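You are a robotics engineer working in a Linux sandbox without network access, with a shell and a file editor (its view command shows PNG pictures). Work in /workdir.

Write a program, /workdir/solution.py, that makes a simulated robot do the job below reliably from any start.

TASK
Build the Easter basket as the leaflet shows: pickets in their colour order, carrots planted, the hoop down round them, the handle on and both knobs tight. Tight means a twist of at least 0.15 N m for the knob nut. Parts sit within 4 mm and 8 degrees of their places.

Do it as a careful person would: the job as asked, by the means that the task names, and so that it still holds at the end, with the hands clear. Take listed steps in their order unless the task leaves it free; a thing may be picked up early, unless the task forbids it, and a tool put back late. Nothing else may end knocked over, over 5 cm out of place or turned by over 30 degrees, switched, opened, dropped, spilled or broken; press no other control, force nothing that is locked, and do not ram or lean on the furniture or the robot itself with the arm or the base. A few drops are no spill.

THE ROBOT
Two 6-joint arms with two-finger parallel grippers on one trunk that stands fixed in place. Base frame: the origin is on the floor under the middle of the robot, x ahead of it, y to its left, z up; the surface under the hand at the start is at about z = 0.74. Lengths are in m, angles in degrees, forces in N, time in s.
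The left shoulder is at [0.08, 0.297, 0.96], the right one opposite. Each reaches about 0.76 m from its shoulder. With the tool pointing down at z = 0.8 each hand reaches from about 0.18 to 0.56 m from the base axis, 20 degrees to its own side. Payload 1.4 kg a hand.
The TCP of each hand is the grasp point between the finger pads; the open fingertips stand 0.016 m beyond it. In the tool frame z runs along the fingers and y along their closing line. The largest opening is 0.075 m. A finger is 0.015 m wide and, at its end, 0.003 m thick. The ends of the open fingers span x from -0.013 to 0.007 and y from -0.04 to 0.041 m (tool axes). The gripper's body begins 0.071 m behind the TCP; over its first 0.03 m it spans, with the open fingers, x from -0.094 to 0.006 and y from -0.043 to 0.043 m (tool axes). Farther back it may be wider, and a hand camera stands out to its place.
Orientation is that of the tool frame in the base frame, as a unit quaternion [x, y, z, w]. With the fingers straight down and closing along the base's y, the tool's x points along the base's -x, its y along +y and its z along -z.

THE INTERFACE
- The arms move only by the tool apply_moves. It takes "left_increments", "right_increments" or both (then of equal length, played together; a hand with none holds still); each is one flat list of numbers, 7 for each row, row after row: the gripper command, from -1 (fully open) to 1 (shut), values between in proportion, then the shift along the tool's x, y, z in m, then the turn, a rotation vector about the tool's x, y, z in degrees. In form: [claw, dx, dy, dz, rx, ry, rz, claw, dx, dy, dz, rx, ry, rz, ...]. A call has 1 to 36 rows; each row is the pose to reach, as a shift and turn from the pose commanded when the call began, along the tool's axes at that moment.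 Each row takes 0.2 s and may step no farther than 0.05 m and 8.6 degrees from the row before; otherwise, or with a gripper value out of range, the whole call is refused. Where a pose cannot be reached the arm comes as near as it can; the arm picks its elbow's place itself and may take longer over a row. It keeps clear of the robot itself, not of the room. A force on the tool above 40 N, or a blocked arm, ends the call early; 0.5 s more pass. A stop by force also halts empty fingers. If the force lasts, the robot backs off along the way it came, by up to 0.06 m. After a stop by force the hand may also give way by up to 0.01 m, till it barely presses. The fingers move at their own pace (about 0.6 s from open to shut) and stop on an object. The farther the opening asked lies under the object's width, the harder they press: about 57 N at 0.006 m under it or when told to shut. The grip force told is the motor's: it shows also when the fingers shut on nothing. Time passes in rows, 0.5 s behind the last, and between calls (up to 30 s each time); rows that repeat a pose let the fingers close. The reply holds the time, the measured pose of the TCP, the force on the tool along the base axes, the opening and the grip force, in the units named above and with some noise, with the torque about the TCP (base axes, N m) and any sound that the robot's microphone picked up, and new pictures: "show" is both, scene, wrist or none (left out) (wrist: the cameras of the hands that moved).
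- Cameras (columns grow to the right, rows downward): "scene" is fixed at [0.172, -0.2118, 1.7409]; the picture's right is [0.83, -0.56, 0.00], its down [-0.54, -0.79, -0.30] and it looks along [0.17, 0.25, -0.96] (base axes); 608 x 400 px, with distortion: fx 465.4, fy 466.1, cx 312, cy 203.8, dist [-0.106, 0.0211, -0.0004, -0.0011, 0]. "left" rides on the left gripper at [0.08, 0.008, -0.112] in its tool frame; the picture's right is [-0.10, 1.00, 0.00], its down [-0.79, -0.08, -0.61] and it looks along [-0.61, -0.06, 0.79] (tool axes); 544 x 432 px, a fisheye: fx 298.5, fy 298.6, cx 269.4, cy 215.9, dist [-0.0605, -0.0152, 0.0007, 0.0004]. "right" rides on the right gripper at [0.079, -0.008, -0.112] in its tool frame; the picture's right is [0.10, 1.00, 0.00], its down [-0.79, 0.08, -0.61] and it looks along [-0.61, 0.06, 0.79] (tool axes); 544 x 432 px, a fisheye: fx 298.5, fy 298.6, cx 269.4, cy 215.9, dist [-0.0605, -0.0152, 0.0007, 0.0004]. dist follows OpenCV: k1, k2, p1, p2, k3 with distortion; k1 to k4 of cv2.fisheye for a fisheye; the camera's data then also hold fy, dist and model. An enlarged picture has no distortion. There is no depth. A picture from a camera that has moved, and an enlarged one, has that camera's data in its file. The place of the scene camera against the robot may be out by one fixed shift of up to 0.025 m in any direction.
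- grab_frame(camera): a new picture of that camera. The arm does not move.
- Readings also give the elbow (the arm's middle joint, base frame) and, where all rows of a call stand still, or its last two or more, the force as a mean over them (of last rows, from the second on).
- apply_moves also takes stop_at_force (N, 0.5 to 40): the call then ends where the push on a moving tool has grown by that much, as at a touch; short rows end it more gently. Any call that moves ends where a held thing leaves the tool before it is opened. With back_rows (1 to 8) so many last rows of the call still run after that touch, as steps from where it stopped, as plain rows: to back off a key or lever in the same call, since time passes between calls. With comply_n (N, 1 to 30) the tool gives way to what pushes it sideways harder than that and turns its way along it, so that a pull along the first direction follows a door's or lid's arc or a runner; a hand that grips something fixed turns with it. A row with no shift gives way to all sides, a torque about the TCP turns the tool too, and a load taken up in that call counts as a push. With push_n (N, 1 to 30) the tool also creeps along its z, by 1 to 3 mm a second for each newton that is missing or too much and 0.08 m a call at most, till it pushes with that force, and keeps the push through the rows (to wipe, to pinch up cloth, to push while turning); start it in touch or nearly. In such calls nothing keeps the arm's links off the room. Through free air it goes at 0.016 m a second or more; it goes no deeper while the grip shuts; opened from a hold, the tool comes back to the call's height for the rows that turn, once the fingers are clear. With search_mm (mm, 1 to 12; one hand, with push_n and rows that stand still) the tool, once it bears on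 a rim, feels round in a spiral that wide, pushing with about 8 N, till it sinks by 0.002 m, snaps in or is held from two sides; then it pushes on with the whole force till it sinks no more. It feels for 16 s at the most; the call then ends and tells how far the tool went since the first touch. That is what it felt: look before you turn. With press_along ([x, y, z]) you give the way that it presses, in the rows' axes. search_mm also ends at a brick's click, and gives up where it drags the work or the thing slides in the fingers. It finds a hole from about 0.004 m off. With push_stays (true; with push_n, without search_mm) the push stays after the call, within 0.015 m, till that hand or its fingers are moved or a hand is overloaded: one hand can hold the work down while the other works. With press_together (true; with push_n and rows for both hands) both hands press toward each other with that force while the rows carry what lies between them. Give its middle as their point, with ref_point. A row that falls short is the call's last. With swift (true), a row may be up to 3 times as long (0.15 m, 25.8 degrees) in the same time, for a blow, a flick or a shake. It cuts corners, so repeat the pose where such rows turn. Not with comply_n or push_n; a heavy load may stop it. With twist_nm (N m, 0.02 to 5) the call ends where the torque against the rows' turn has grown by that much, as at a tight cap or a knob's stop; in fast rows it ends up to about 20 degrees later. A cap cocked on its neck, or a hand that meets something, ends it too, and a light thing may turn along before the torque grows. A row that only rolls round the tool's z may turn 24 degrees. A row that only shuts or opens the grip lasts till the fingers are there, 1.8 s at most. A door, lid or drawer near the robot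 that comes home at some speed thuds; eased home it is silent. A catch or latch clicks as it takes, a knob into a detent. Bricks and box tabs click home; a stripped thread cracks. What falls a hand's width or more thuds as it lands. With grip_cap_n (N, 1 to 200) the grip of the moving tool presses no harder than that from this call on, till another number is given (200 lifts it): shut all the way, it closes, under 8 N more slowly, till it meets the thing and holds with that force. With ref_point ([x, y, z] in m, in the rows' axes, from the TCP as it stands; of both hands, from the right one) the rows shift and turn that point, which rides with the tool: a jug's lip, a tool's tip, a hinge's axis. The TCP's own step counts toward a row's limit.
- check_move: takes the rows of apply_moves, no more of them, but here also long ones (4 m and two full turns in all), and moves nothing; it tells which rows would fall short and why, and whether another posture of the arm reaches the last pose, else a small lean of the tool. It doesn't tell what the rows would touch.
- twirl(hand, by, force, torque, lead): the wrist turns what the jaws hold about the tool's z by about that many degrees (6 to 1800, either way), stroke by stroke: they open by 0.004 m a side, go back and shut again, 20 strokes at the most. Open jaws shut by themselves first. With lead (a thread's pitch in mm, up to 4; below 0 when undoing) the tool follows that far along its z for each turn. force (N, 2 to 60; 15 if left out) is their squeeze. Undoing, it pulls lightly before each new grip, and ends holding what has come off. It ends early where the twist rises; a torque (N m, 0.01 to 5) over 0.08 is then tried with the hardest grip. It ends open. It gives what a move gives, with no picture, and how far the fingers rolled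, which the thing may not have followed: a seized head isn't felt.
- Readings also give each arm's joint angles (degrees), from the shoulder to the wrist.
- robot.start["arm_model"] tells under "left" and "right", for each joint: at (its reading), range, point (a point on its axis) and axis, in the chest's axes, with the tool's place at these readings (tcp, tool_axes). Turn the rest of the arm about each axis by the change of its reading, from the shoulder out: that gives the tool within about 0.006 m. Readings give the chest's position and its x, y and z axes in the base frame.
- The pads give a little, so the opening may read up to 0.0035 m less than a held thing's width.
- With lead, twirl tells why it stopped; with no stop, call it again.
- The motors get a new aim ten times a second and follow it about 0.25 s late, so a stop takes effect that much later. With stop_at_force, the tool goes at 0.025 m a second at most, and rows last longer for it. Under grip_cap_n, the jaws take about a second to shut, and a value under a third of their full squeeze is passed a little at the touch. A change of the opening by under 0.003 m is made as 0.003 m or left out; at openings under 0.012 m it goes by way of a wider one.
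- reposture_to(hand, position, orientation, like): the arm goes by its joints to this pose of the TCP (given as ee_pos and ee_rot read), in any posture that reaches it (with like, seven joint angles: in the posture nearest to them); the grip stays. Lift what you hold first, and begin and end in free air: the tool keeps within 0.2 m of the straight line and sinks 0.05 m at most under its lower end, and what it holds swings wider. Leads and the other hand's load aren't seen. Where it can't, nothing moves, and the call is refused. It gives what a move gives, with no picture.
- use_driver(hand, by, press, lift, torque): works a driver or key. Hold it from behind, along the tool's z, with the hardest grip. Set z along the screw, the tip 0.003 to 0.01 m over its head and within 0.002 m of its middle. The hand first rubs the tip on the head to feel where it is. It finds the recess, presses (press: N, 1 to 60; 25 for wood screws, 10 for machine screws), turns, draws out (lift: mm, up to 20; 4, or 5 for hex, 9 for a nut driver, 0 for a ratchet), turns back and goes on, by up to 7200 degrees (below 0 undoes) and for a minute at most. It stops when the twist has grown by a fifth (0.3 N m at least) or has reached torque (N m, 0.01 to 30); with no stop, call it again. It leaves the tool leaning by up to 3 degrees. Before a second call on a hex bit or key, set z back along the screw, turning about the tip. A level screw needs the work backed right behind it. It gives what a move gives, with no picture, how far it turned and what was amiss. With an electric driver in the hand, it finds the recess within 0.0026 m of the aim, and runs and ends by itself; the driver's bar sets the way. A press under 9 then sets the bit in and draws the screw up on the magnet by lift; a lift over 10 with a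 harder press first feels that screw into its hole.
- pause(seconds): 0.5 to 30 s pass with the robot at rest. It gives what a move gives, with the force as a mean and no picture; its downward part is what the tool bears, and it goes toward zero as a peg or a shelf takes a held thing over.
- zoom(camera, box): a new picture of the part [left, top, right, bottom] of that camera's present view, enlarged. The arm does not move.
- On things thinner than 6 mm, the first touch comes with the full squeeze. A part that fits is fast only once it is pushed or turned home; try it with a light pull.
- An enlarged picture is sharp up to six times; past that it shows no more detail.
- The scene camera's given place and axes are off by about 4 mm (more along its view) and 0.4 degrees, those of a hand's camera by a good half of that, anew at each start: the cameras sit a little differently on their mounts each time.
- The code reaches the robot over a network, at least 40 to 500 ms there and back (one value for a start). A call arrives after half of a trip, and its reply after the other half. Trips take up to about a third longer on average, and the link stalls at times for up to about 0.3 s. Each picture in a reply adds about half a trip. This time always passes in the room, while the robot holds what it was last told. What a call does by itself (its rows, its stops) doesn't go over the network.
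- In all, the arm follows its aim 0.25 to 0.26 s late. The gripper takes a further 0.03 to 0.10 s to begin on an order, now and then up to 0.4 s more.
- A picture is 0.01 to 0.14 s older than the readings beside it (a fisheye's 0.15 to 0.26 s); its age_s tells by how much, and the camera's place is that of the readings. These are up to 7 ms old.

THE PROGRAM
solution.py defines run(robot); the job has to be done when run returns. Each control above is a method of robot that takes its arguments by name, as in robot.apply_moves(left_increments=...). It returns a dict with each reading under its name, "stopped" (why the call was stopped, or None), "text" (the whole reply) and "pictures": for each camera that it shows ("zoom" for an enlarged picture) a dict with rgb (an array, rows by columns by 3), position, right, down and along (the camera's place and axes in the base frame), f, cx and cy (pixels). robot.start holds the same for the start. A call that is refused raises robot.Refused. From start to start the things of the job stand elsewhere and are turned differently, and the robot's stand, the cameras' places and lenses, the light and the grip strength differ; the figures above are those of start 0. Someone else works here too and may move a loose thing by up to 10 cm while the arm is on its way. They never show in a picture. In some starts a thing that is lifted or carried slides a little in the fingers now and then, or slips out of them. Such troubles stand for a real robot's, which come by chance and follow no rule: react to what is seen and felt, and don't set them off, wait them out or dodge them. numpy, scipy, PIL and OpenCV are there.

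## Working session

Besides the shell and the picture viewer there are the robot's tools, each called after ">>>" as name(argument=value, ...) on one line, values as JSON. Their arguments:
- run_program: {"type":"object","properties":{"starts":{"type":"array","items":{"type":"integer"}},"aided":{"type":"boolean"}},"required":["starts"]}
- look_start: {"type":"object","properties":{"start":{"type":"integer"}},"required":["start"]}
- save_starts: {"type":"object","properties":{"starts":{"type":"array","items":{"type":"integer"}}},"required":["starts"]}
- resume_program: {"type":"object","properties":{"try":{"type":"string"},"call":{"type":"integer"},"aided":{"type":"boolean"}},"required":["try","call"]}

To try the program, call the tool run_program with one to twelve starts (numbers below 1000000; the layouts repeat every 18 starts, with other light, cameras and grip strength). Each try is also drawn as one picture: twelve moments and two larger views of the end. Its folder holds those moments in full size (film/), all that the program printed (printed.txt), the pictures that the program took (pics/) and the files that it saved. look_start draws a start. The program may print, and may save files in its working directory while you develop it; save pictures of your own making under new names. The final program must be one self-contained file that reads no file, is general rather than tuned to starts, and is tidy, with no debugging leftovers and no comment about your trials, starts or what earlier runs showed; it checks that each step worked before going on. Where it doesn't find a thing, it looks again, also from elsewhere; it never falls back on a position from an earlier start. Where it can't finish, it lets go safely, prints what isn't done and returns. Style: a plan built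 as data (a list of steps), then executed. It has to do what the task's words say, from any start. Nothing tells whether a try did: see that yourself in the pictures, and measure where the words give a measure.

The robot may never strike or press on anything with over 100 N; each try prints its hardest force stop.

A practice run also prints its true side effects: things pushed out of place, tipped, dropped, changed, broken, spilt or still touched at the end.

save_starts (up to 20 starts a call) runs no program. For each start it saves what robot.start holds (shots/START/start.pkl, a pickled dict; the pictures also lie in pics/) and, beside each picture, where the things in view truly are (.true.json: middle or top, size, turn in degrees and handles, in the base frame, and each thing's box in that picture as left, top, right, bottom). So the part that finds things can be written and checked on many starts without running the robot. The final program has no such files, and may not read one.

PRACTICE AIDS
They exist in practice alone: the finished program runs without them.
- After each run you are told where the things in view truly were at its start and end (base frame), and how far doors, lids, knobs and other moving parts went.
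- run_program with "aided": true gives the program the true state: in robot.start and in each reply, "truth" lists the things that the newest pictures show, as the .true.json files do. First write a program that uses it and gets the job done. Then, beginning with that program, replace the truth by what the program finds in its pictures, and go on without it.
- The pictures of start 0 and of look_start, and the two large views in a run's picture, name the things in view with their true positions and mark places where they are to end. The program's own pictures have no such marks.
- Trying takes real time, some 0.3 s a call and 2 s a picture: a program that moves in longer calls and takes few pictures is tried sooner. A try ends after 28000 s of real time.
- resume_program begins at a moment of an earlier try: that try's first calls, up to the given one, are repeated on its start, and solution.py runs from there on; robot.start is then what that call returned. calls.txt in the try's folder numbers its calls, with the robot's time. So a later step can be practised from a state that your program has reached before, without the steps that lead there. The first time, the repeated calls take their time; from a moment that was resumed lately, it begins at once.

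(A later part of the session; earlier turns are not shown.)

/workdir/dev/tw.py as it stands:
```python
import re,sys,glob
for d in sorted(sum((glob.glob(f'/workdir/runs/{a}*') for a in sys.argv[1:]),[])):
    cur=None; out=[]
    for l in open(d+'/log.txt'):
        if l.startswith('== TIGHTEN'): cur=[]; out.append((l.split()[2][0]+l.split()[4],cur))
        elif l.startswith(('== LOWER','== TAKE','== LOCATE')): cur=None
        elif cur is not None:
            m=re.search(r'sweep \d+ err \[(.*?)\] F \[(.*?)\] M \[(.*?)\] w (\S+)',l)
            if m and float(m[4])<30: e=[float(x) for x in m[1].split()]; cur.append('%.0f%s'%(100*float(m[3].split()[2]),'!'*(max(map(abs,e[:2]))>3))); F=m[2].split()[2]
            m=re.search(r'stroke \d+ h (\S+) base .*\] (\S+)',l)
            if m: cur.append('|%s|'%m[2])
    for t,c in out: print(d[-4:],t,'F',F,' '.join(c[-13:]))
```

```bash
cd /workdir && cat src/k_build.py src/z_main.py
```

```text
# ---------------------------------------------------------------- the plan

Step = collections.namedtuple("Step", "title parts seat action finish fetch prepare last_move",
                              defaults=("place", None, None, None, False))
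PATIENCE, BOTHER = 8, 1.5
SUNK, INTO_HOLE = PLATE - HOLE_DEPTH, {"levels": [HOLE_DEPTH]}
OVER_POSTS = {"marks": [(-POST_X, 0, 0), (POST_X, 0, 0)], "over_post": True}
NUT_SEAT = POST_TOP + HANDLE_FOOT

PLAN = [
    Step("far row of pickets", [(f"{c} picket", (x, ROW_Y, SUNK)) for c, x in zip(COLOURS[::-1], SLOT_X)], INTO_HOLE),
    Step("outer carrots", [("carrot", (x, 0, SUNK)) for x in HOLE_X[::2]], INTO_HOLE, finish="stand_up"),
    Step("middle carrot", [("carrot", (HOLE_X[1], 0, SUNK))], INTO_HOLE, finish="stand_up"),
    Step("near row of pickets", [(f"{c} picket", (x, -ROW_Y, SUNK)) for c, x in zip(COLOURS, SLOT_X)], INTO_HOLE),
    Step("hoop", [("hoop", (0, 0, SHOULDER))], {"levels": [STUD_TOP - SHOULDER, POST_TOP - SHOULDER], "release": 27.0, **OVER_POSTS},
         prepare="straighten_pickets"),
    Step("handle", [("handle", (0, 0, POST_TOP))], {"levels": [STUD_TOP - POST_TOP], **OVER_POSTS},
         fetch="draw_out", prepare="straighten_carrots", last_move=True),
    Step("knobs", [("knob nut", (x, 0, NUT_SEAT)) for x in (-POST_X, POST_X)],
         {"levels": [STUD_TOP - NUT_SEAT], "release": 6.0, "over_post": True, "spin": 75}, "screw_on", "tighten"),
]


class Builder(Handler):
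    """Works through the plan."""

    def __init__(self, robot, plan):
        super().__init__(robot)
        self.plan, self.fitted, self.tables, self.ready_for, self.troubles = plan, {}, {}, None, 0
        self.seats = [[Seat(self.base, at_mm(*at), kind=self.cell.kinds[kind], **step.seat) for kind, at in step.parts]
                      for step in plan]
        self.goals = sum(self.seats, [])

    def spare(self, goal):
        return [t for t in self.cell.things if t.kind is goal.kind and t not in self.fitted.values()]

    def handicaps(self, goal):
        """The better grasps for a goal, and how narrow each is there once the rest of that step is done."""
        if goal not in self.tables:
            k = next(k for k, goals in enumerate(self.seats) if goal in goals)
            others = [carry(other.at, other.kind.shape.skin) for other in sum(self.seats[:k + 1], []) if other is not goal]
            cloud, place = np.vstack([self.base.shape.skin, *others]), at_mm(z=goal.release) @ goal.at
            grasps = [g for g in goal.kind.grasps if g.cost < 1.6 and not g.rough][::2 if goal.spin else 1]
            variants = goal.kind.variants[::3 if goal.spin else 1]
            table = np.array([[narrowness(Body.clearance, cloud, place, goal, g, v) for v in variants] for g in grasps])
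            table = table if goal.kind.round else np.minimum(table, 2)
            usable = np.isfinite(table).any(0)
            self.tables[goal] = grasps, variants[usable], table[:, usable]
        return self.tables[goal]

    def awkwardness(self, poses, goals):
        """How ill the base at each of these poses would suit the worst of these goals."""
        worst = np.zeros(len(poses))
        for goal in goals:
            if goal not in self.fitted:
                grasps, variants, table = self.handicaps(goal)
                now = [Seat(None, t.pose()) for t in self.spare(goal)]
                then = [Seat(None, at @ goal.at, goal.levels, goal.release, spin=2 * goal.spin) for at in poses]
                costs = []
                for hand in self.hands:
                    taking = reach_costs(hand, now, grasps, goal.kind.variants).min((0, 2))
                    taking = np.minimum(taking, 5 if self.spare(goal)[0] in self.loose else 9) - [g.cost for g in grasps]
                    costs.append((taking + (reach_costs(hand, then, grasps, variants) + table).min(2)).min(1))
                worst = np.maximum(worst, np.min(costs, 0))
        return worst

    def rehearse(self, at, steps):
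        """By how much the rest of these steps would be harder than easy, were the base at that pose."""
        trial = copy.deepcopy(self, {id(x): x for x in (self.cell.robot, self.tables, *self.cell.kinds.values())})
        trial.base.put(None, at, SEATED)
        excess = 0.0
        for k in steps:
            while trial.todo(k):
                cost, goal, thing = trial.next_part(trial.todo(k))
                trial.settle(thing, goal)
                trial.fitted[goal], excess = thing, excess + np.clip(cost - 3, 0, 30)
        return excess

    def station(self, k):
        """The pose in which the base suits step k best, with an eye to the later steps and to the bother of moving it."""
        base, steps = self.base, range(k, len(self.plan) if self.plan[k].last_move else k + 1)

        def rough_costs(poses):
            costs = np.minimum(self.awkwardness(poses, sum(self.seats[k:steps.stop], [])), 20)
            order = np.argsort(costs)[:250]
            later = [np.minimum(self.awkwardness(poses[order], goals), 7) for goals in self.seats[steps.stop:]]
            return order, costs[order] + 0.6 * sum(later)

        stays = base.pose() @ base.kind.variants[:1 if self.cell.riders(base) else 2]
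        options = [(cost + self.rehearse(stays[i], steps), stays[i]) for i, cost in zip(*rough_costs(stays)) if not base.parent]
        poses, room = resting_places(table_room(self.cell, base), base.kind, np.eye(4), 3, range(0, 360, 15))
        poses, room, tried = poses[room > 8 * MM], room[room > 8 * MM], []
        order, costs = rough_costs(poses) if len(poses) else ([], 0)
        for cost, i in sorted(zip(costs + 4 * np.exp(-room[order] / (12 * MM)) + BOTHER, order)):
            best = min((option[0] for option in options), default=np.inf)
            if cost < best and len(tried) < 10 and all(abs(gap(at, poses[i]) * (1, 1, 0, 0, 0, 0.1)).max() > 0.02 for at in tried):
                cost += plan_moves(self.cell, base, Seat(None, poses[i]))[0]
                if cost < best:
                    tried.append(poses[i])
                    options.append((cost + self.rehearse(poses[i], steps), poses[i]))
        if not options:
            raise Trouble("no room for the base")
        return min(options, key=lambda option: option[0])[1]

    def set_up(self, k):
        """Put the base where it suits step k."""
        seat = Seat(None, self.station(k))
        if np.abs(seat.miss(self.base)).max() > 0.1:
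            self.bring(self.base, seat, self.place)
            if self.fitted:
                self.inspect()
        if self.base.pose()[:3, 0] @ seat.at[:3, 0] < 0:
            self.base.turn_round()
        self.ready_for = k

    def todo(self, k):
        return [goal for goal in self.seats[k] if goal not in self.fitted]

    def next_part(self, goals):
        """The cost, the goal and the part: what is begun first, else the farthest goal, so that no neighbour hides it."""
        pairs = [(goal, thing) for goal in goals for thing in self.spare(goal)]
        pairs = ([(goal, thing) for goal, thing in pairs if thing.parent in self.hands and not self.occupant(goal)]
                 or [(goal, thing) for goal, thing in pairs if thing.seat is goal]
                 or [(goal, thing) for goal, thing in pairs if thing.seat in self.goals] or pairs)
        last = max((goal for goal, _ in pairs), key=lambda g: np.linalg.norm(g.pose()[:3, 3] - SHOULDER_AT["left"]))
        return min(((self.moves_for(thing, goal)[0], goal, thing) for goal, thing in pairs if goal is last), key=lambda part: part[0])

    def pinned(self, goal):
        """Whether the part in this goal is held on the posts by one above it."""
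        above = [other for other in self.goals if other.over_post and other.at[2, 3] > goal.at[2, 3]]
        return goal.over_post and any(map(self.occupant, above))

    def take_stock(self):
        """After trouble: notice what has left the fingers, and find whatever has got away."""
        for hand in self.hands:
            thing = hand.held()
            if thing and not hand.holds(hand.grasp):
                thing.found, thing.fallen = False, True
                thing.put(None, thing.pose(), np.zeros((6, 6)))
                self.let_go(hand, hand.grasp)
            elif thing and not thing.found:
                self.feel_for(hand, thing)
        for goal, thing in self.fitted.items():
            if self.pinned(goal) and not (thing.found and goal.has(thing)):
                self.settle(thing, goal)
                thing.found, thing.false_alarms = True, thing.false_alarms + 1
        for thing in self.loose + self.pickets + self.carrots:
            if not thing.found:
                self.locate(thing)
        self.fitted = {goal: thing for goal, thing in self.fitted.items() if goal.has(thing)}

    def clear_away(self, goals=()):
        """Put aside the parts that are in a hand or astray in the basket, unless these goals can use them."""
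        held = [hand.held() for hand in self.hands if hand.held() not in (None, self.base)]
        strays = [t for t in self.cell.things if t.seat in self.goals and t not in self.fitted.values()
                  and (t.kind is not t.seat.kind or t.seat.over_post and not t.seat.spin)]
        for thing in held + strays:
            if not any(goal.kind is thing.kind and self.occupant(goal) in (None, thing) for goal in goals):
                self.bring(thing, self.spare_place(thing), self.place)

    def can_take(self, thing):
        return bool(plan_moves(self.cell, thing, Seat(None, thing.pose(), [thing.depth()]))[1])

    def dig_out(self, thing):
        """Put aside a thing that has fallen onto others, or else the nearest part that may be keeping the fingers from it."""
        def distance(part):
            return cKDTree(carry(thing.pose(), thing.shape.skin)).query(carry(part.pose(), part.shape.skin))[0].min()

        fast = [t for t in self.cell.things if t.seat and (t.seat.spin or self.pinned(t.seat))] + [self.base] * thing.askew
        parts = [t for t in self.cell.things if t.kind.grasps and t not in fast]
        held = [hand.held() for hand in self.hands if hand.held()]
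        for part in held + sorted((t for t in parts if distance(t) < 0.04), key=distance):
            if part in held or self.can_take(part):
                return self.bring(part, self.spare_place(part), self.place)
        raise Trouble(f"the {thing.name} lies where it cannot be taken")

    def draw_out(self, handle):
        """Close to the robot's trunk there is no room for the open fingers."""
        for _ in range(4):
            cramped = not handle.parent and lean_of(handle.pose()) < 10 and handle.middle()[0] < 0.26
            if not (cramped and plan_moves(self.cell, handle, Seat(None, handle.pose()))[0] > 4 and self.swing_out(handle)):
                break

    def straighten_pickets(self):
        """A picket that leans outward in its slot would catch the hoop."""
        for picket in self.pickets:
            picket.loosen(SWAY)
        self.inspect()
        for picket in self.pickets * 2:
            if self.overhang(picket) > 2.5:
                self.clear_away()
                self.straighten(picket)

    def straighten_carrots(self):
        """Under the handle they will be out of reach."""
        for _ in range(2):
            if not any(hand.held() for hand in self.hands) and sum(self.stand_up(c, c.seat) for c in self.carrots):
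                self.inspect()

    def advance(self, k):
        """Fit one more part of step k."""
        step = self.plan[k]
        self.clear_away(self.todo(k))
        if step.fetch:
            getattr(self, step.fetch)(self.spare(self.todo(k)[0])[0])
        mending = all(map(self.occupant, self.todo(k))) and self.troubles < 3 and not self.base.parent
        if self.ready_for != k and not mending and not any(hand.held() not in (None, self.base) for hand in self.hands):
            self.set_up(k)
        if step.prepare:
            getattr(self, step.prepare)()
        cost, goal, thing = self.next_part(self.todo(k))
        if cost == np.inf and thing.parent in self.hands:
            self.bring(thing, self.spare_place(thing), self.place)
            raise Trouble(f"the {thing.name} cannot be brought with the base as it stands")
        if not (goal.has(thing) or step.finish and thing.seat is goal):
            if cost == np.inf and thing.fallen and not self.can_take(thing):
                return self.dig_out(thing)
            self.bring(thing, goal, getattr(self, step.action))
        if step.finish:
            getattr(self, step.finish)(thing, goal)
        if not goal.has(thing):
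            raise Trouble(f"the {thing.name} does not sit right")
        self.fitted[goal] = thing

    def inspect(self):
        """Look the basket over from both sides, and doubt each part that no view confirms."""
        verdicts = {thing: [] for thing in self.fitted.values()}
        for carrot in set(self.carrots) & set(verdicts):
            carrot.loosen(carrot.unrest() * np.repeat((0, 1), 3))
        for other in self.hands:
            hand = self.call_witness(other, carry(self.base.pose(), [(0, 0, 0.19)]))
            if hand:
                self.look(hand, self.base)
                view = self.cell.view(hand.name, self.base.corners())
                for thing, seen in verdicts.items():
                    seen.append(self.cell.measure(view, thing))
        for goal, thing in self.fitted.items():
            if (False in verdicts[thing] and True not in verdicts[thing] or not goal.has(thing)) and not self.pinned(goal):
                raise Lost(thing)

    def undone(self):
        return [k for k in range(len(self.plan)) if self.todo(k)]

    def work(self):
        """Do the steps in their order, each checked before the next, trying again after trouble."""
        checked, record = 0, 0
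        while self.troubles < PATIENCE and checked < len(self.plan):
            try:
                if not self.cell.backdrop.found:
                    self.survey()
                self.take_stock()
                k = min(self.undone(), default=len(self.plan))
                unchecked, checked = checked < k, min(checked, k)
                askew = [thing for thing in self.cell.things if thing.askew]
                if askew:
                    self.dig_out(max(askew, key=lambda thing: thing.middle()[2]))
                elif unchecked:
                    self.inspect()
                    checked = k
                else:
                    self.advance(k)
                if len(self.fitted) > record:
                    self.troubles, record = 0, len(self.fitted)
            except Trouble as trouble:
                self.troubles, self.ready_for = self.troubles + 1, None
                print(f"Trying again: {trouble}.")

    def stand_back(self):
        """Put down what is held, and take the hands away."""
        for hand in self.hands:
            thing = hand.held()
            with contextlib.suppress(Trouble):
                if thing:
                    self.bring(thing, self.spare_place(thing), self.place)
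            with contextlib.suppress(Trouble):
                if hand.held():
                    hand.glide(shift(z=TABLE - thing.corners()[:, 2].min()) @ hand.pose(), stop_at_force=8)
            with contextlib.suppress(Trouble):
                if hand.held():
                    thing.put(None, thing.pose(), SEATED)
                    self.let_go(hand, hand.grasp)
                hand.park()


def run(robot):
    builder = Builder(robot, PLAN)
    try:
        builder.work()
    except Exception as error:
        print(f"Stopped by {error!r}.")
    builder.stand_back()
    undone = [PLAN[k].title for k in builder.undone()]
    print(f"Not done: {', '.join(undone)}." if undone else "The basket is built.")
```

```bash
cd /workdir && cat src/i_job.py; python3 dev/tw.py 066
```

```text
# ---------------------------------------------------------------- the work

class Lost(Trouble):
    """A thing is not where it was believed to be."""

    def __init__(self, thing):
        super().__init__(f"the {thing.name} is not where it was")
        thing.found = False


SEATED = doubt((0.4, 0.4, 0.4), (1.5, 1.5, 1.0))
LOOKOUTS = ((0.30, 0.23, 0, -5), (0.30, 0.04, -15, -5), (0.42, 0.12, -10, 12))
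SPARE_LOOKOUTS = ((0.36, 0.30, -60, 10), (0.34, -0.02, 30, 10), (0.45, 0.2, -90, 20), (0.27, 0.12, -70, 0))
KIT_AREA = (np.linalg.norm(AREA, axis=-1) < 0.7) & (abs(AREA[..., 1] + 0.04) < 0.42)
SUPPORT = {True: 1, None: 0, False: -1}


class Finder:
    """Finds the things of the kit, at first and whenever one has got away."""

    def __init__(self, robot):
        self.cell = cell = Cell(robot)
        self.hands = list(cell.hands.values())
        self.loose = [cell.add(kind) for kind in ("base", "picket rack", "carrot rack", "hoop", "handle", "knob nut", "knob nut")]
        self.base, self.picket_rack, self.carrot_rack = self.loose[:3]
        self.pickets = [cell.add(colour + " picket") for colour in COLOURS * 2]
        self.carrots = [cell.add("carrot") for _ in RACK_HOLES]
        self.rack_slots = [Seat(self.picket_rack, at, [12.7]) for at in RACK_SLOTS]
        self.rack_holes = [Seat(self.carrot_rack, at, [12.7]) for at in RACK_HOLES]
        self.goals = []
        for thing, seat in zip(self.pickets + self.carrots, self.rack_slots + self.rack_holes):
            self.settle(thing, seat)

    @staticmethod
    def settle(thing, seat, offset=np.eye(4)):
        thing.put(seat.host, seat.at @ offset, SEATED)
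        thing.seat = seat

    def partner(self, hand):
        return self.hands[hand is self.hands[0]]

    def rise(self, hand):
        """Straight up, till the hand and what it holds are above the whole kit."""
        low = carry(hand.pose(), hand.body().corners)[:, 2].min()
        for height in np.diff(np.linspace(0, max(TABLE + 0.2 - low, 0), 3)):
            if height > 5 * MM:
                hand.glide(hand.raised(hand.pose(), height), 12 * MM)

    def scene_views(self, middles, size):
        for hand in self.hands:
            self.rise(hand)
            hand.park()
        for middle in middles:
            yield self.cell.view("scene", np.r_[middle[:2], TABLE] + ring(size / 2, 0))

    def lookout_views(self, lookouts, hands, high=False):
        for hand in hands:
            for x, y, yaw, tilt in lookouts:
                tool = shift(x, y * hand.side, 0.97) @ grasp_frame(yaw * hand.side, tilt)
                try:
                    hand.travel(hand.raised(tool, 0.07 * bool(high or hand.held())), None if hand.held() else 75)
                except Trouble:
                    continue
                yield self.wide_view(hand)
            hand.park()

    def wide_view(self, hand):
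        view = self.cell.view(hand.name)
        if not hand.held():
            self.cell.measure_fingers(view)
        return view

    def take_in(self, view, support):
        """Look for the loose things that are still missing; for the others, count whether a hand's view bears them out."""
        for thing in sorted(self.loose, key=lambda t: not t.found):
            if thing.found:
                support[thing] += SUPPORT[self.cell.measure(view, thing)] * (view.camera != "scene")
            elif self.cell.spot(view, thing, KIT_AREA, thing.kind.rests[:1]):
                support[thing] = 0
            for rider in self.cell.riders(thing):
                rider.found = thing.found

    def sort_pickets(self, view, colours):
        """Add what a view shows of each colour over each slot of the rack. Returns the least of it for any picket's slot."""
        back = inverse(self.cell.cameras[view.camera].pose())
        tops = np.array([carry(back @ seat.pose(), block((-6, 0, 6), (0,), (68, 74, 80)) * MM) for seat in self.rack_slots])
        colours += [(sampled(view.painted(c), view.project(tops)) * view.shows(tops)).mean(1) for c in COLOURS * 2]
        colours *= self.picket_rack.found
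        rows, slots = linear_sum_assignment(-colours)
        for picket, slot in zip(self.pickets, slots):
            self.settle(picket, self.rack_slots[slot])
        return colours[rows, slots].min()

    def survey(self):
        """Find everything, and let both arms learn their errors from it."""
        colours, support, sorting = np.zeros((8, 8)), collections.Counter(), 0.0
        usual = self.scene_views([(0.42, y) for y in (0.15, -0.03, -0.21)], 0.5), self.lookout_views(LOOKOUTS, self.hands[::-1])
        for views in (itertools.chain(*usual), self.lookout_views(SPARE_LOOKOUTS, self.hands)):
            for view in views:
                self.take_in(view, support)
                sorting = self.sort_pickets(view, colours)
            for thing in self.loose:
                thing.found &= support[thing] >= 0
            missing = [thing.name for thing in self.loose if not thing.found]
            if not missing and sorting > 0.7:
                break
        if missing:
            raise Trouble("not found: " + ", ".join(missing))
        self.cell.note_ground(*self.loose)

    def free_seats(self, thing):
        """The empty slots or holes that the thing would go into."""
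        family = next((group for group in (self.pickets, self.carrots) if thing in group), [thing])
        seats = self.rack_slots if thing in self.pickets else self.rack_holes if thing in self.carrots else []
        seats = seats + [goal for goal in self.goals if goal.kind in [t.kind for t in family]]
        return [seat for seat in seats if self.occupant(seat) in (None, thing)]

    def occupant(self, seat):
        return next((thing for thing in self.cell.things if thing.seat is seat), None)

    def near_views(self, point):
        for hand in self.hands:
            if np.linalg.norm((hand.pose()[:3, 3] - point)[:2]) < 0.25:
                self.rise(hand)
                yield self.wide_view(hand)

    def views_of(self, thing, middle):
        """Two slanting views from close by."""
        x, y = middle[0], abs(middle[1])
        lookouts = [(np.clip(x - 0.06, 0.27, 0.5), y - 0.06 * side, 45 * side, 0) for side in (-1, 1)]
        return self.lookout_views(lookouts, [self.hands[int(middle[1] < 0)]], high=thing.shape.size > SMALL)

    def search(self, thing, last):
        """Look for a thing on the table and in the seats, from one place after another, till a second view bears it out."""
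        distance, hands = np.linalg.norm(AREA - last[:2], axis=-1), sorted(self.hands, key=lambda hand: -hand.side * last[1])
        views = self.near_views(last), self.scene_views([last], 0.36), self.lookout_views(LOOKOUTS + SPARE_LOOKOUTS, hands)
        for k, view in enumerate(itertools.chain(*views)):
            self.measure_rest(view, thing)
            verdict = thing.found and self.cell.measure(view, thing)
            if verdict:
                break
            if verdict is False:
                thing.found, allowed = False, distance < 0.15 + 0.04 * k + 0.3 * thing.fallen
                self.cell.spot(view, thing, allowed, thing.kind.rests, self.free_seats(thing))
        return thing.found

    def trace(self, thing, last):
        """Find a thing that may have fallen onto others, however it lies, from several views together."""
        cell, poll = self.cell, Poll(thing.kind, self.cell.floor(thing))
        views, aim = itertools.chain(self.near_views(last), self.scene_views([last], 0.6)), None
        for _ in range(4):
            for view in views:
                self.measure_rest(view, thing)
                poll.add(view, cell.cameras[view.camera].pose(), cell.votes(view, thing))
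            at, share = poll.winner()
            thing.put(None, at, np.zeros((6, 6)))
            thing.found = share > 0.2
            last = thing.middle() if thing.found else last
            if aim is not None and np.linalg.norm(last - aim) < 0.05:
                break
            views, aim = self.views_of(thing, last), last
        if not thing.found:
            return False
        thing.found, flat = False, thing.kind.laid_down(at)
        seats = [seat for seat in self.free_seats(thing) if np.linalg.norm((seat.pose()[:3, 3] - last)[:2]) < 0.03]
        if abs(carry(flat, thing.shape.corners) - thing.corners()).max() < 8 * MM:
            thing.put(None, flat, doubt_at(pose(flat[:3, :3]), (3, 3, 0.2), (0.05, 0.05, 4)))
            thing.found = bool(cell.measure(view, thing) or thing.shape.size < SMALL)
        elif not (cell.spot(view, thing, 0 * KIT_AREA, (), seats) and poll.gathered(thing.pose()) > 0.9 * poll.gathered(at)):
            thing.put(None, at, doubt_at(shift(*-thing.shape.middle), 2, 4))
            thing.askew = thing.found = bool(cell.measure(view, thing) or thing.shape.size < SMALL)
            thing.fallen |= thing.askew
        return thing.found

    def locate(self, thing):
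        """Find a thing again that is not where it was."""
        last, ways = thing.middle(), [self.search] + [self.trace] * (thing not in self.loose[:3])
        thing.put(None, thing.pose(), np.zeros((6, 6)))
        if not any(way(thing, last) for way in ways[::-1 if thing.fallen and thing.shape.size < SMALL else 1]):
            raise Trouble(f"the {thing.name} is nowhere to be seen")
        thing.false_alarms += np.linalg.norm(thing.middle() - last) < 5 * MM
        if not thing.seat and not thing.askew:
            self.cell.note_ground(thing)

    def measure_rest(self, view, *known):
        """Measure all that stands on the table, but for these things."""
        for thing in self.loose:
            if thing.found and thing.parent is None and thing not in known:
                self.cell.measure(view, thing)

    def call_witness(self, worker, marks, keep_out=np.zeros((0, 3))):
        """Bring the idle hand to where its camera sees the marks from another side; None if there is no such place."""
        hand = self.partner(worker)
        if hand.held():
            return None
        middle, cloud, options = marks.mean(0), np.vstack([self.cell.cloud(hand), keep_out]), []
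        things = cKDTree(self.cell.cloud(worker))
        first = unit((middle - self.cell.cameras[worker.name].pose()[:3, 3]) * (1, 1, 0))
        for yaw, dip, distance in itertools.product(range(0, 360, 15), (15, 25, 35, 45), (0.25, 0.3, 0.35, 0.42)):
            sight = (about("z", yaw) @ about("y", dip))[:3, 0]
            eye, frame = middle - distance * sight, grasp_frame(yaw, 68 - dip)
            tool = shift(*eye) @ frame @ shift(*-self.cell.mounts[hand.name][:3, 3])
            options.append((abs(sight @ first) + dip / 80 + 2 * distance, eye, tool))
        slack = hand.slack(np.array([tool for _, _, tool in options]))
        for _, eye, tool in sorted(itertools.compress(options, slack > 4), key=lambda option: option[0]):
            rays = np.linspace(marks + (eye - marks) * 0.12, middle + (eye - middle) * 0.5, 30).reshape(-1, 3)
            if (hand.room(open_hand(75), tool, cloud, 50 * MM) > 45 * MM and things.query(rays)[0].min() > 12 * MM
                    and worker.room(open_hand(round(worker.width)), worker.pose(), rays) > 5 * MM):
                with contextlib.suppress(Trouble):
                    hand.travel(tool, 75)
                    return hand
        return None

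    def look(self, hand, *things, marks=None):
        """Measure things with a hand's camera, enlarged on the marks if there are any. Raises if one is gone."""
        things, seen = [thing for thing in things if thing], [None]
        if marks is not None:
            view = self.cell.view(hand.name, marks)
            seen = [self.cell.measure(view, thing) for thing in things]
        if marks is None or False in seen:
            view = self.wide_view(hand)
            seen = [self.cell.measure(view, thing) for thing in things]
            self.measure_rest(view, *things)
        if False in seen:
            raise Lost(things[seen.index(False)])
        return all(seen)
2018 r5 F 9.4 |-179.8| 8 4 9 7 13 23! 29! 20! 31! |-179.7| 33 |-177.8|
2019 r5 F 8.3 5 8 3 4 4 |-135.4| 8 3 9 20 32 33 |-135.4|
2019 r5 F 8.3 2 |-146.7| 5 9 4 10 9 16! 25! 30! |-146.6| 35 |-144.3|
2021 r5 F 8.5 6 5 9 4 |89.7| 5 3 5 1 11 29 43 |89.6|
2021 l5 F 8.5 4 |82.4| 4 5 9 8 17 6! 21! 21! |82.4| 40 |83.9|
2024 r5 F 7.5 4 9 7 6 6 |90.3| 6 7 8 10 19 37 |90.4|
2024 r5 F 7.5 4 5 10 7 3 |90.7| 2 6 5 8 13 33 |91.1|
2029 r5 F 8. 8 9 6 0 |-59.6| 9 6 6 7 11 22 38 |-59.6|
2029 l5 F 8. 5 7 |-62.9| 7 4 6 10 17 30 28 22 39 |-63.0|
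```

```bash
cd /workdir && cat src/b_parts.py src/d_arm.py
```

```text
# ---------------------------------------------------------------- the kit (mm)

PLATE, HOLE_DEPTH = 18.0, 12.0
POST_X, SHOULDER, POST_TOP, STUD_TOP = 78.0, 64.0, 135.0, 152.0
ROW_Y, SLOT_X, HOLE_X = 43.0, (-46.5, -15.5, 15.5, 46.5), (-40.0, 0.0, 40.0)
PICKET_LENGTH, HANDLE_FOOT, PITCH = 91.0, 8.0, 1.0
SMALL = 0.12
COLOURS = ("pink", "yellow", "blue", "lilac")
DOWN = pose(np.diag([-1.0, 1.0, -1.0]))


def at_mm(x=0.0, y=0.0, z=0.0):
    return shift(x * MM, y * MM, z * MM)


RACK_SLOTS = [at_mm(x, y, 6) @ about("z", 90) for x in (-66, -22, 22, 66) for y in (-26, 26)]
RACK_HOLES = [at_mm(x, 0, 6) for x in (-56, 0, 56)]


def base_shape():
    plate = Solid("wood", block((-92, 92), (-54, 54), (0, PLATE)))
    solids = [plate]
    for x in (-POST_X, POST_X):
        solids += [Solid("wood", lathe(((8.5, PLATE), (8.5, SHOULDER)), x)),
                   Solid("wood", lathe(((5.15, SHOULDER), (5.15, POST_TOP - 0.4)), x)),
                   Solid("brass", lathe(((2.9, POST_TOP), (2.9, STUD_TOP - 1.5), (1.8, STUD_TOP)), x))]
    holes = [(plate, rectangle(x, y, PLATE, 25.8, 5.7)) for x in SLOT_X for y in (-ROW_Y, ROW_Y)]
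    return Shape(solids, holes + [(plate, ring(6, PLATE, x, n=16)) for x in HOLE_X])


def picket_shape(colour):
    outline = ((-12.5, 0), (12.5, 0), (12.5, 77.3), (0, PICKET_LENGTH), (-12.5, 77.3))
    return Shape([Solid(colour, extruded(outline, -2.5, 2.5))], spacing=1.5 * MM, glossy=True)


def hoop_shape():
    ends = [Solid("white", block((s * 64.2, s * 92), (-47, 47), (0, 14))) for s in (-1, 1)]
    rails = [Solid("white", block((-92, 92), (s * 47, s * 51.5), (0, 14))) for s in (-1, 1)]
    return Shape(ends + rails, [(end, ring(5.9, 14, s * POST_X)) for end, s in zip(ends, (-1, 1))])


def handle_shape():
    ends = [Solid("white", block((s * 64, s * 92), (-9, 9), (0, HANDLE_FOOT))) for s in (-1, 1)]
    xs = np.linspace(-64, 64, 17)
    zs = 26 * np.cos(xs / 64 * np.pi / 2) ** 2
    arch = [Solid("white", extruded(((a, c), (b, d), (a, c + HANDLE_FOOT), (b, d + HANDLE_FOOT)), -9, 9))
            for a, b, c, d in zip(xs, xs[1:], zs, zs[1:])]
    return Shape(ends + arch, [(end, ring(3.65, HANDLE_FOOT, s * POST_X)) for end, s in zip(ends, (-1, 1))])


def nut_shape():
    profile = ((9.3, 0), (13.5, 4.6), (13.5, 15.7), (9.75, 21), (4, 23))
    return Shape([Solid("green", lathe(profile, n=32))], spacing=1.5 * MM)


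@functools.lru_cache(maxsize=None)
def carrot_shape(opening=None):
    """The felt carrot; fingers at that opening (mm) flatten it along its y."""
    flat = (1, np.clip((opening + 1.7) / 24, 0.4, 1) if opening else 1, 1)
    root = Solid("carrot", lathe(((4.85, 12), (7.35, 26), (9.2, 38), (11.5, 63), (11.5, 74.3), (8.6, 80.5))) * flat)
    peg = Solid("carrot", lathe(((4.85, 0), (4.85, 12))) * flat)
    leaves = Solid("green", lathe(((4.2, 80.5), (10.5, 95), (10.5, 103)), n=10) * flat)
    shape = Shape([root, peg, leaves], [(root, ring(4.7, 80.5) * flat)], spacing=2 * MM, give=(0.7 if opening else 0.25) * MM)
    shape.exposed &= shape.paint == "carrot"
    return shape


def rack_shape(length, width):
    return Shape([Solid("rack", block((-length / 2, length / 2), (-width / 2, width / 2), (0, 18.7)))])


def trunk_shape():
    """The robot's own body with a margin round it, in the base frame."""
    shoulders = [lathe(((70, 885), (70, 1070)), 60, y, n=12) for y in (-300, 300)]
    solids = [block((120, 171), (-480, 480), (782, 876)), lathe(((60, 885), (60, 1200)), n=8), *shoulders]
    return Shape([Solid("trunk", corners) for corners in solids], spacing=1.0, grain=11 * MM)


def backdrop_shape():
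    """The room that the leaning leaflet may take up behind the kit."""
    return Shape([Solid("leaflet", extruded(((0, 0), (150, 260), (152, 259), (2, 0)), -450, 450))], spacing=1.0, grain=14 * MM)


@functools.lru_cache(maxsize=None)
def hand_shape(opening):
    """The fingers at an opening in mm, the gripper's body, the wrist and the camera, in tool axes."""
    knee, waist, root = ((-21, -4, 0, 5), (6, -10.5, 0, 7.5)), (-48, -28, 2.7, 14), (-48, -60, 4, 24)
    pieces = (((-3, 16, 0, 2.8), (6, 16, 0, 2.8), *knee),
              (*knee, waist, root, (6, -50, 3, 24), (6, -60, 4, 24)),
              (waist, root, (-72, -42, 3, 20), (-96, -47, 4, 24), (-96, -60, 4, 24)))
    corners = [np.array([(x, side * (opening / 2 + y), z) for x, z, *ys in piece for y in ys])
               for side in (-1, 1) for piece in pieces]
    wide = max(opening / 2 + 24, 37)
    corners += [block((-96, 6), (-wide, wide), (-71, -60)), block((-94, 6), (-43, 43), (-101, -71)),
                lathe(((38, -205), (38, -101)), -44, n=8), block((-10, 70), (-12, 12), (-140, -112)),
                block((68, 104), (-24, 24), (-140, -114))]
    shape = Shape([Solid("finger", c) for c in corners], spacing=2.5 * MM, grain=9 * MM)
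    shape.exposed &= (shape.point[:, 2] > -36 * MM) & (shape.point[:, 0] > -45 * MM)
    return shape


def grasp_frame(yaw=0.0, tilt=0.0, roll=0.0):
    """Fingers down, the camera looking toward `yaw`, the tips then swung aside by `roll` and forward by `tilt`."""
    return about("z", yaw) @ about("x", roll) @ about("y", -tilt) @ DOWN


class Grasp:
    """A way to hold a thing: the fingertips reach `past` mm beyond `point`, where it is `width` mm thick.

    In a rough grasp the thing sits less surely.
    """

    def __init__(self, point, frame, past, width, cost=0.0, squash=0.0, spare=14.0, approach=35.0, rough=False):
        self.at = at_mm(*point) @ frame @ at_mm(z=past - 16)
        self.width, self.cost, self.rough = width - squash, cost, rough
        self.wobble = (4, 3, 2) if rough else (1.7 if squash else 0.3, 1.5, 0.4)
        self.open, self.shut, self.approach = width + spare, self.width - 3 if squash else 0, approach
        self.slack = width + 1.5 if squash else 0
        self.holding = self.width - 3.5, width + 3 + 4 * rough


class Kind:
    """A sort of thing: its shape, the turns that leave it the same, how it comes to lie and how it is held."""

    def __init__(self, name, shape, turns, rests=(), grasps=()):
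        self.name, self.shape, self.grasps = name, shape, list(grasps)
        self.paints = list(dict.fromkeys(solid.paint for solid in shape.solids))
        self.paint = self.paints[0]
        self.variants = np.array([about("z", a) for a in np.arange(turns) * 360 / turns])
        self.round = turns > 2
        self.rests = [self.grounded(rest) for rest in (np.eye(4), *rests)]
        for grasp in self.grasps:
            x, y, z = carry(inverse(grasp.at), shape.skin).T / MM
            grasp.approach = max(grasp.approach, 30 - z[(abs(x + 3) < 12) & (abs(y) < 20)].min())

    def grounded(self, rest):
        """Turned like that, with its middle over the origin and its lowest point at height 0."""
        x, y, _ = carry(rest, self.shape.middle)
        return shift(-x, -y, -carry(rest, self.shape.corners)[:, 2].min()) @ rest

    def laid_down(self, at):
        """The way of lying on the table that comes nearest to a pose."""
        x, y, _ = carry(at, self.shape.middle)
        ways = [rest @ variant for rest in self.rests for variant in self.variants]
        turns = [at[:2, :3] @ way[:2, :3].T for way in ways]
        ways = [lying(x, y, np.arctan2(t[1, 0] - t[0, 1], np.trace(t)) / DEG) @ way for t, way in zip(turns, ways)]
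        return max(ways, key=lambda way: (way * at)[:3, :3].sum())


CARROT_TOP_GRASPS = [Grasp((0, 0, z), grasp_frame(0, t), 4, 22.5, abs(t - 10) / 40 + (z - 72) / 6, squash=1, spare=8, approach=50)
                     for z in (72, 77) for t in range(-30, 60, 10)]


def handle_grasps():
    """From above, a little from the side, and by the flat faces."""
    by_edges = [Grasp((0, 0, 30), grasp_frame(0, t, roll), 8, 18, t / 20 + abs(roll) / 8, rough=roll != 0)
                for roll in (-20, 0, 20) for t in range(0, 50, 10 if roll else 5)]
    return by_edges + [Grasp((0, 0, 30), grasp_frame(0, t, roll), 13, 8, 3 + abs(t) / 30, rough=True)
                       for roll in (-90, 90) for t in range(-15, 50, 15)]


def handle_hooks(end, side):
    """The shut fingers, reaching over the foot at that end of the handle to behind that side of it."""
    return [Grasp((end * POST_X, side * (14.5 + roll / 6), 4), about("x", side * roll) @ grasp_frame(yaw, t), 0, 0,
                  roll / 30 + t / 30, spare=0) for roll in (30, 40, 50) for yaw in (0, 180) for t in (0, 10, 20, 30)]


def kinds():
    tilts = range(0, 50, 5)
    by_faces = [Grasp((0, 0, 77), grasp_frame(0, t), 10, 5, abs(t - 8) / 25) for t in range(-15, 50, 5)]
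    by_faces += [Grasp((x, 0, 72), grasp_frame(0, t), 8, 5, 3, rough=True) for x in (-7, 7) for t in range(-15, 50, 15)]
    by_edges = [Grasp((0, 0, 60), grasp_frame(90, t), 8, 25, abs(t - 10) / 30, rough=True) for t in tilts]
    by_edges += [Grasp((0, 0, z), grasp_frame(90, t), past, 25, 2 + abs(z - 60) / 40, spare=spare, rough=True)
                 for z, spare in ((60, 14), (40, 10), (15, 10), (70, 8))
                 for t, past in ((-125, -2), (-90, 1.5), (-55, -2), (-45, -3.5), (65, 0.5), (90, 1.5), (115, 0.5))]
    made = [Kind(colour + " picket", picket_shape(colour), 2, [about("x", 90)], by_faces + by_edges) for colour in COLOURS]
    made += [
        Kind("carrot", carrot_shape(), 24, [about("x", 83)],
             [Grasp((0, 0, 68), grasp_frame(0, t), 6, 22.5, abs(t - 10) / 40, squash=9, spare=9.5) for t in range(-50, 75, 10)]),
        Kind("hoop", hoop_shape(), 2, [],
             [Grasp((0, 49.25, 7), grasp_frame(yaw, t), 4 - t / 12, 4.5, t / 20) for yaw in (0, 180) for t in tilts]),
        Kind("handle", handle_shape(), 2, [about("x", 90)], handle_grasps()),
        Kind("knob nut", nut_shape(), 24, [about("x", 90), about("x", 180)],
             [Grasp((0, 0, 10), grasp_frame(0, t), 6.5 - t / 15, 27, abs(t - 5) / 20) for t in range(-45, 60, 5)]),
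        Kind("base", base_shape(), 2, [],
             [Grasp((x, 0, 118), grasp_frame(side + askew, t), 10, 10.4, t / 30 + abs(askew) / 60, rough=abs(askew) > 30)
              for x in (-POST_X, POST_X) for side in (90, 270) for askew in range(-90, 90, 15) for t in range(0, 60, 10)]),
        Kind("picket rack", rack_shape(170, 100), 2),
        Kind("carrot rack", rack_shape(160, 48), 2),
        Kind("trunk", trunk_shape(), 1),
        Kind("backdrop", backdrop_shape(), 1)]
    return {kind.name: kind for kind in made}


# ---------------------------------------------------------------- the arms' geometry

SHOULDER_AT = {"left": np.array([0.06, 0.3, 0.96]), "right": np.array([0.06, -0.3, 0.96])}
UPPER_ARM, FOREARM, FOREARM_BEND = 0.264, np.hypot(0.245, 0.06), np.arctan2(0.245, 0.06) / DEG
WRIST_LINK, HAND_LENGTH, CRANK = 0.074, 0.1663, 0.044
JOINT_LOW = np.array([-140, -88, -180, -88, -88, -118])
JOINT_HIGH = np.array([140, 118, 175, 88, 88, 118])


def links(hand, q):
    """The frames of the six joints and of the tool, at joint angles q (degrees)."""
    steps = (pose(None, SHOULDER_AT[hand]) @ about("z", q[0]), shift(0.02) @ about("y", q[1]),
             shift(z=UPPER_ARM) @ about("y", q[2] - 90), shift(0.245, 0, 0.06) @ about("y", q[3] - 90),
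             shift(z=-WRIST_LINK) @ about("x", q[4]), about("z", q[5]), shift(-CRANK, 0, -HAND_LENGTH) @ DOWN)
    return list(itertools.accumulate(steps, np.matmul))


def tool_at(hand, q):
    return links(hand, q)[-1]


def levers(hand, q):
    """The torque that each joint bears for a force and a moment at the TCP."""
    *frames, tool = links(hand, q)
    axes = np.array([frame[:3, k] for frame, k in zip(frames, (2, 1, 1, 1, 0, 2))])
    return np.c_[np.cross(axes, tool[:3, 3] - np.array(frames)[:, :3, 3]), axes]


def joints_for(hand, tools):
    """Joint angles for one tool pose or a stack of them; too far a pose gives an overstretched elbow."""
    x, y, z, p = (tools[..., :3, k] for k in range(4))
    wrist = p - HAND_LENGTH * z - CRANK * x - SHOULDER_AT[hand]
    swing = np.arctan2(wrist[..., 1], wrist[..., 0])
    out = np.stack([np.cos(swing), np.sin(swing), 0 * swing], -1)
    side = np.stack([-np.sin(swing), np.cos(swing), 0 * swing], -1)
    pitch = np.arctan2(-(z * out).sum(-1), -z[..., 2])
    r = np.hypot(wrist[..., 0], wrist[..., 1]) - 0.02 + WRIST_LINK * np.sin(pitch)
    h = wrist[..., 2] + WRIST_LINK * np.cos(pitch)
    cosine = (r * r + h * h - UPPER_ARM ** 2 - FOREARM ** 2) / (2 * UPPER_ARM * FOREARM)
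    bend = np.arccos(np.clip(cosine, -1, 1))
    shoulder = np.arctan2(r, h) - np.arctan2(FOREARM * np.sin(bend), UPPER_ARM + FOREARM * np.cos(bend))
    elbow = bend + (90 - FOREARM_BEND) * DEG
    q = [swing, shoulder, elbow - np.maximum(cosine - 1, 0), pitch + np.pi - shoulder - elbow,
         np.arcsin(np.clip((z * side).sum(-1), -1, 1)), np.arctan2(-(x * side).sum(-1), (y * side).sum(-1))]
    return np.stack(q, -1) / DEG


def slack_of(q):
    """Degrees left to the nearest joint limit; toward the stretched elbow, 2 mm of reach count as a degree."""
    bend = (q[..., 2] - 90 + FOREARM_BEND) * DEG
    stretch = np.where(bend > 0, 1 - np.cos(bend), bend) * UPPER_ARM * FOREARM / (UPPER_ARM + FOREARM)
    return np.minimum(np.minimum(q - JOINT_LOW, JOINT_HIGH - q).min(-1), stretch / (2 * MM) - 0.6)
```

```bash
cd /workdir && cat src/h_plan.py; cat dev/tw.py; cat mk.sh; cat dev/y3.py
```

```text
# ---------------------------------------------------------------- choosing hands, grasps and stops on the way

Miss = collections.namedtuple("Miss", "x y height lean turn")


class Seat:
    """A pose in a host (None: the room) to which a thing is lowered.

    `levels` are the heights above it (mm) at which the thing passes an edge, `release` the one at which it is let go,
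    `marks` the points of the thing that must meet their holes or posts, `over_post` whether they meet posts,
    `spin` the degrees by which the thing is then turned clockwise, and `lift` how high above all edges it comes.
    """

    def __init__(self, host, at, levels=(), release=0.0, marks=((0, 0, 0),), over_post=False, spin=0, kind=None, lift=16):
        self.host, self.at, self.levels, self.release = host, at, levels, release
        self.marks, self.over_post, self.spin, self.kind = np.array(marks, float), over_post, spin, kind
        self.lift, self.hover = lift, max(levels, default=0) + lift
        self.leeway, self.failures = 3.3 if host and not release else 6.5, 0

    def pose(self):
        return self.host.pose() @ self.at if self.host else self.at

    def miss(self, thing):
        """How far the thing is off, in mm and degrees."""
        off = inverse(self.pose()) @ thing.pose()
        turned = wrapped(yaw_of(off), 360 / len(thing.kind.variants)) * (not thing.kind.round)
        return Miss(*off[:3, 3] / MM, lean_of(off), turned)

    def has(self, thing):
        miss, off = self.miss(thing), np.linalg.norm(thing.middle() - carry(self.pose(), thing.shape.middle))
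        return thing.seat is self and np.linalg.norm(miss[:3]) < 3.5 and off < 4 * MM and np.hypot(miss.lean, miss.turn) < 7.5

    def next_aim(self, blocked):
        """The offset (x, y, turn) at which the thing will likeliest go in, given those at which it did not."""
        def near(a, b):
            d = (a[:, None] - b)[..., None]
            x, y, _ = self.marks.T * DEG
            return np.hypot(d[..., 0, :] - d[..., 2, :] * y, d[..., 1, :] + d[..., 2, :] * x).max(-1) < 0.6

        if not blocked:
            return np.zeros(3)
        offsets = np.random.default_rng(0).normal(size=(900, 3)) * (1, 1, 0.4 * (len(self.marks) > 1))
        offsets *= 0.6 + 0.04 * len(blocked)
        return offsets[np.argmax(near(offsets, offsets) @ 0.25 ** near(offsets, np.array(blocked)).sum(1))]


@functools.lru_cache(maxsize=None)
def hand_corners(opening):
    """The points of the hand that may be its lowest, one to a column."""
    fingers = [(x, opening / 2 + y, z) for x, y, z in ((6, 2.8, 16), (-3, 2.8, 16), (-21, 5, -4))]
    body = [(-96, 43, -47), (6, 43, -60), (104, 24, -114), (-82, 27, -205)]
    return np.array([(x * MM, y * side * MM, z * MM, 1) for side in (-1, 1) for x, y, z in fingers + body]).T


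def reach_costs(hand, seats, grasps, variants, margin=2.5, floor=TABLE - 0.5 * MM):
    """How ill each grasp suits the arm at each seat, in each of the thing's equal turns; infinite if not at all."""
    poses = np.array([at_mm(z=seat.release) @ seat.pose() for seat in seats])
    tools = poses[:, None, None] @ (variants @ np.array([g.at for g in grasps])[:, None])
    above = np.array([at_mm(z=seat.hover - seat.release) for seat in seats])[:, None, None] @ tools
    behind = tools @ np.array([at_mm(z=-g.approach) for g in grasps])[:, None]
    slack = np.min([hand.slack(t) for t in (tools, above, behind)], 0)
    cost = np.array([g.cost for g in grasps])[:, None] + (2.5, 6) @ np.exp(-np.maximum(slack, 0)[..., None, :] / ((6,), (2.5,)))
    lowest = (tools[..., 2, :] @ np.array([hand_corners(g.open) for g in grasps])).min(-1)
    cost = np.where((slack > margin) & (lowest > floor), cost, np.inf)
    for k, seat in enumerate(seats):
        if seat.spin:
            cost[k] = np.max([np.roll(cost[k], n, -1) for n in range(seat.spin * len(variants) // 360 + 1)], 0)
    return cost


def narrowness(room_of, cloud, place, seat, grasp, variant):
    """How ill the nearness of the cloud suits a hand that comes to a thing at a place, turns it there and goes."""
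    tool = place @ variant @ grasp.at
    room = room_of(open_hand(round(grasp.width)), tool, cloud, 10 * MM, floor=-1)
    for near in (tool, tool @ at_mm(z=-grasp.approach / 2), tool @ at_mm(z=-grasp.approach),
                 *(at_mm(z=h) @ tool for h in np.arange(seat.hover - seat.release, 0, -20)),
                 *(place @ about("z", -a) @ variant @ grasp.at for a in range(seat.spin, 0, -15))):
        room = min(room, room_of(open_hand(round(grasp.open)), near, cloud, 10 * MM, floor=-1))
        if room < 1.5 * MM:
            return np.inf
    return 5 * (1 - room / (10 * MM)) ** 2


def crowding(cell, hand, thing, seat, grasp, variant, cloud):
    """How ill a grasp suits the surroundings of a seat: how near it comes to them, and how much they hide."""
    place = at_mm(z=seat.release) @ seat.pose()
    riders = [carry(place @ inverse(thing.pose()) @ t.pose(), t.shape.skin) for t in cell.riders(thing)]
    cost = narrowness(hand.room, np.vstack([cloud, *riders]), place, seat, grasp, variant)
    if cost == np.inf:
        return cost
    camera = at_mm(z=8) @ place @ variant @ grasp.at @ cell.mounts[hand.name]
    screens = [screen for screen in cell.screens(camera, thing) if not screen[2]]
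    outline = Outline(cell.lenses[hand.name], thing.shape, inverse(camera) @ at_mm(z=8) @ place, screens, 1)
    return cost + 6 * max(0.85 - outline.count / max(outline.whole, 1), 0)


@functools.lru_cache(maxsize=None)
def open_hand(opening):
    return Body([(hand_shape(opening), np.eye(4))])


def plan_moves(cell, thing, goal, stops=(), hooks=()):
    """The cheapest way to get a thing to its goal: its cost, and (seat, hand, grasp, variant) for each take and put."""
    hands, laden = list(cell.hands.values()), bool(cell.riders(thing))
    grasps = hooks or [grasp for grasp in thing.kind.grasps if not (laden and grasp.rough)]
    variants = thing.kind.variants[:1 if laden or hooks else None]
    seats = [Seat(None, thing.pose(), [thing.depth()], lift=goal.lift), goal, *stops]
    costs = np.stack([reach_costs(hand, seats, grasps, variants) for hand in hands], 1)
    if thing.parent in hands:
        grasps.append(copy.copy(thing.parent.grasp))
        grasps[-1].at, grasps[-1].cost = inverse(thing.at), 0.0
        held = [reach_costs(hand, seats, grasps[-1:], variants, 0 if hand is thing.parent else np.inf, TABLE - 4 * MM)
                for hand in hands]
        costs = np.concatenate([costs, np.stack(held, 1)], 2)
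        costs[0] = np.inf
        costs[0, hands.index(thing.parent), -1, 0] = 0
        costs[1, :, -1] += 5 * thing.parent.failures
    costs[1] += np.array([3.0 * bool(g.rough and goal.host) for g in grasps])[:, None]
    costs[2:] += np.array([2.0 * bool(seat.kind) + 5 * seat.failures for seat in stops]).reshape(-1, 1, 1, 1)
    checked, cloud = costs == 0, cell.hindrances(thing)
    for distrust in np.linspace(0.2, 20, 2500):
        hoped = costs + distrust * ~checked
        best = hoped.min(-1).reshape(len(seats), -1)
        to_go = np.where(np.arange(len(seats)) == 1, 0, np.inf)
        for _ in range(4):
            holding = (best + to_go[:, None]).min(0)
            to_go[2:] = (best[2:] + holding).min(1) + 7
        total, here, moves = (best[0] + holding).min(), 0, []
        if not np.isfinite(total):
            break
        while here != 1 and len(moves) < 10:
            way = (best[here] + holding).argmin()
            there = (best[:, way] + to_go).argmin()
            moves += [(s, *divmod(way, len(grasps))) for s in (here, there)]
            here = there
        moves = [(*move, hoped[move].argmin()) for move in moves]
        if all(checked[move] for move in moves):
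            return total, [(seats[s], hands[h], grasps[g], variants[v]) for s, h, g, v in moves]
        for s, h, g, v in {move for move in moves if not checked[move]}:
            costs[s, h, g, v] += crowding(cell, hands[h], thing, seats[s], grasps[g], variants[v], cloud)
            checked[s, h, g, v] = True
    return np.inf, []


def plan_touch(cell, thing, grasps, spin=0):
    """The best way to work on a thing that stays in its seat: the cost, the hand, the grasp and the variant."""
    hands, variants, cloud = list(cell.hands.values()), thing.kind.variants, cell.scenery(thing)
    seat, best = Seat(thing.seat.host, thing.seat.at, spin=spin), (np.inf, None, None, None)
    costs = np.array([reach_costs(hand, [seat], grasps, variants)[0] for hand in hands])
    for h, g, v in zip(*np.unravel_index(np.argsort(costs, None), costs.shape)):
        if costs[h, g, v] < best[0]:
            cost = costs[h, g, v] + crowding(cell, hands[h], thing, seat, grasps[g], variants[v], cloud)
            if cost < best[0] and not spin:
                cost += narrowness(hands[h].room, cloud, thing.upright(grasps[g].at[2, 3]), seat, grasps[g], variants[v])
            best = min(best, (cost, hands[h], grasps[g], variants[v]), key=lambda way: way[0])
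    return best


def table_room(cell, without):
    """For each cell of AREA, how far it is from all things but one, and from unknown table."""
    def filled(points):
        image = np.zeros(AREA.shape[:2], np.uint8)
        return cv2.fillConvexPoly(image, cv2.convexHull(np.stack(cell_of(points)[::-1], -1).astype(np.int32)), 1)

    free = cv2.dilate(filled(cell.ground), np.ones((9, 9), np.uint8))
    for thing in cell.things:
        if thing.found and thing.parent is None and thing not in (without, cell.trunk, cell.backdrop):
            free[filled(thing.corners()) > 0] = 0
    return cv2.distanceTransform(free, cv2.DIST_L2, 5) * GRID


def resting_places(room, kind, rest, stride, turns):
    """Poses all over the table in which a thing could rest, and the room that each leaves round it."""
    footprint = np.unique(np.rint(carry(rest, kind.shape.skin)[:, :2] / (2 * GRID)), axis=0) * 2 * GRID
    spots = AREA[::stride, ::stride][room[::stride, ::stride] > 0]
    poses = [lying(x, y, yaw) @ rest for yaw in turns for x, y in spots]
    left = [room[cell_of(spots[:, None] + footprint @ about("z", yaw)[:2, :2].T)].min(1) for yaw in turns]
    return np.array(poses), np.concatenate(left)
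import re,sys,glob
for d in sorted(sum((glob.glob(f'/workdir/runs/{a}*') for a in sys.argv[1:]),[])):
    cur=None; out=[]
    for l in open(d+'/log.txt'):
        if l.startswith('== TIGHTEN'): cur=[]; out.append((l.split()[2][0]+l.split()[4],cur))
        elif l.startswith(('== LOWER','== TAKE','== LOCATE')): cur=None
        elif cur is not None:
            m=re.search(r'sweep \d+ err \[(.*?)\] F \[(.*?)\] M \[(.*?)\] w (\S+)',l)
            if m and float(m[4])<30: e=[float(x) for x in m[1].split()]; cur.append('%.0f%s'%(100*float(m[3].split()[2]),'!'*(max(map(abs,e[:2]))>3))); F=m[2].split()[2]
            m=re.search(r'stroke \d+ h (\S+) base .*\] (\S+)',l)
            if m: cur.append('|%s|'%m[2])
    for t,c in out: print(d[-4:],t,'F',F,' '.join(c[-13:]))
#!/bin/sh
# mk.sh LIMIT [NNN_startS call]
cd /workdir; if [ -n "$2" ]; then F="'$2/cp/$3.pkl'"; else F=None; fi
printf "PATIENCE = ${P:-1}\nLIMIT = $1\nFROM = $F\n" > dev/_cfg.py
./build.sh dev/rec.py dev/log.py dev/_cfg.py ${MAIN:-dev/y3.py}
def run(robot):
    if FROM: job = restore(robot, '/workdir/runs/' + FROM)
    else: job = Builder(Rec(robot), PLAN)
    drive(job, lambda: (job.work(), job.stand_back()))
```

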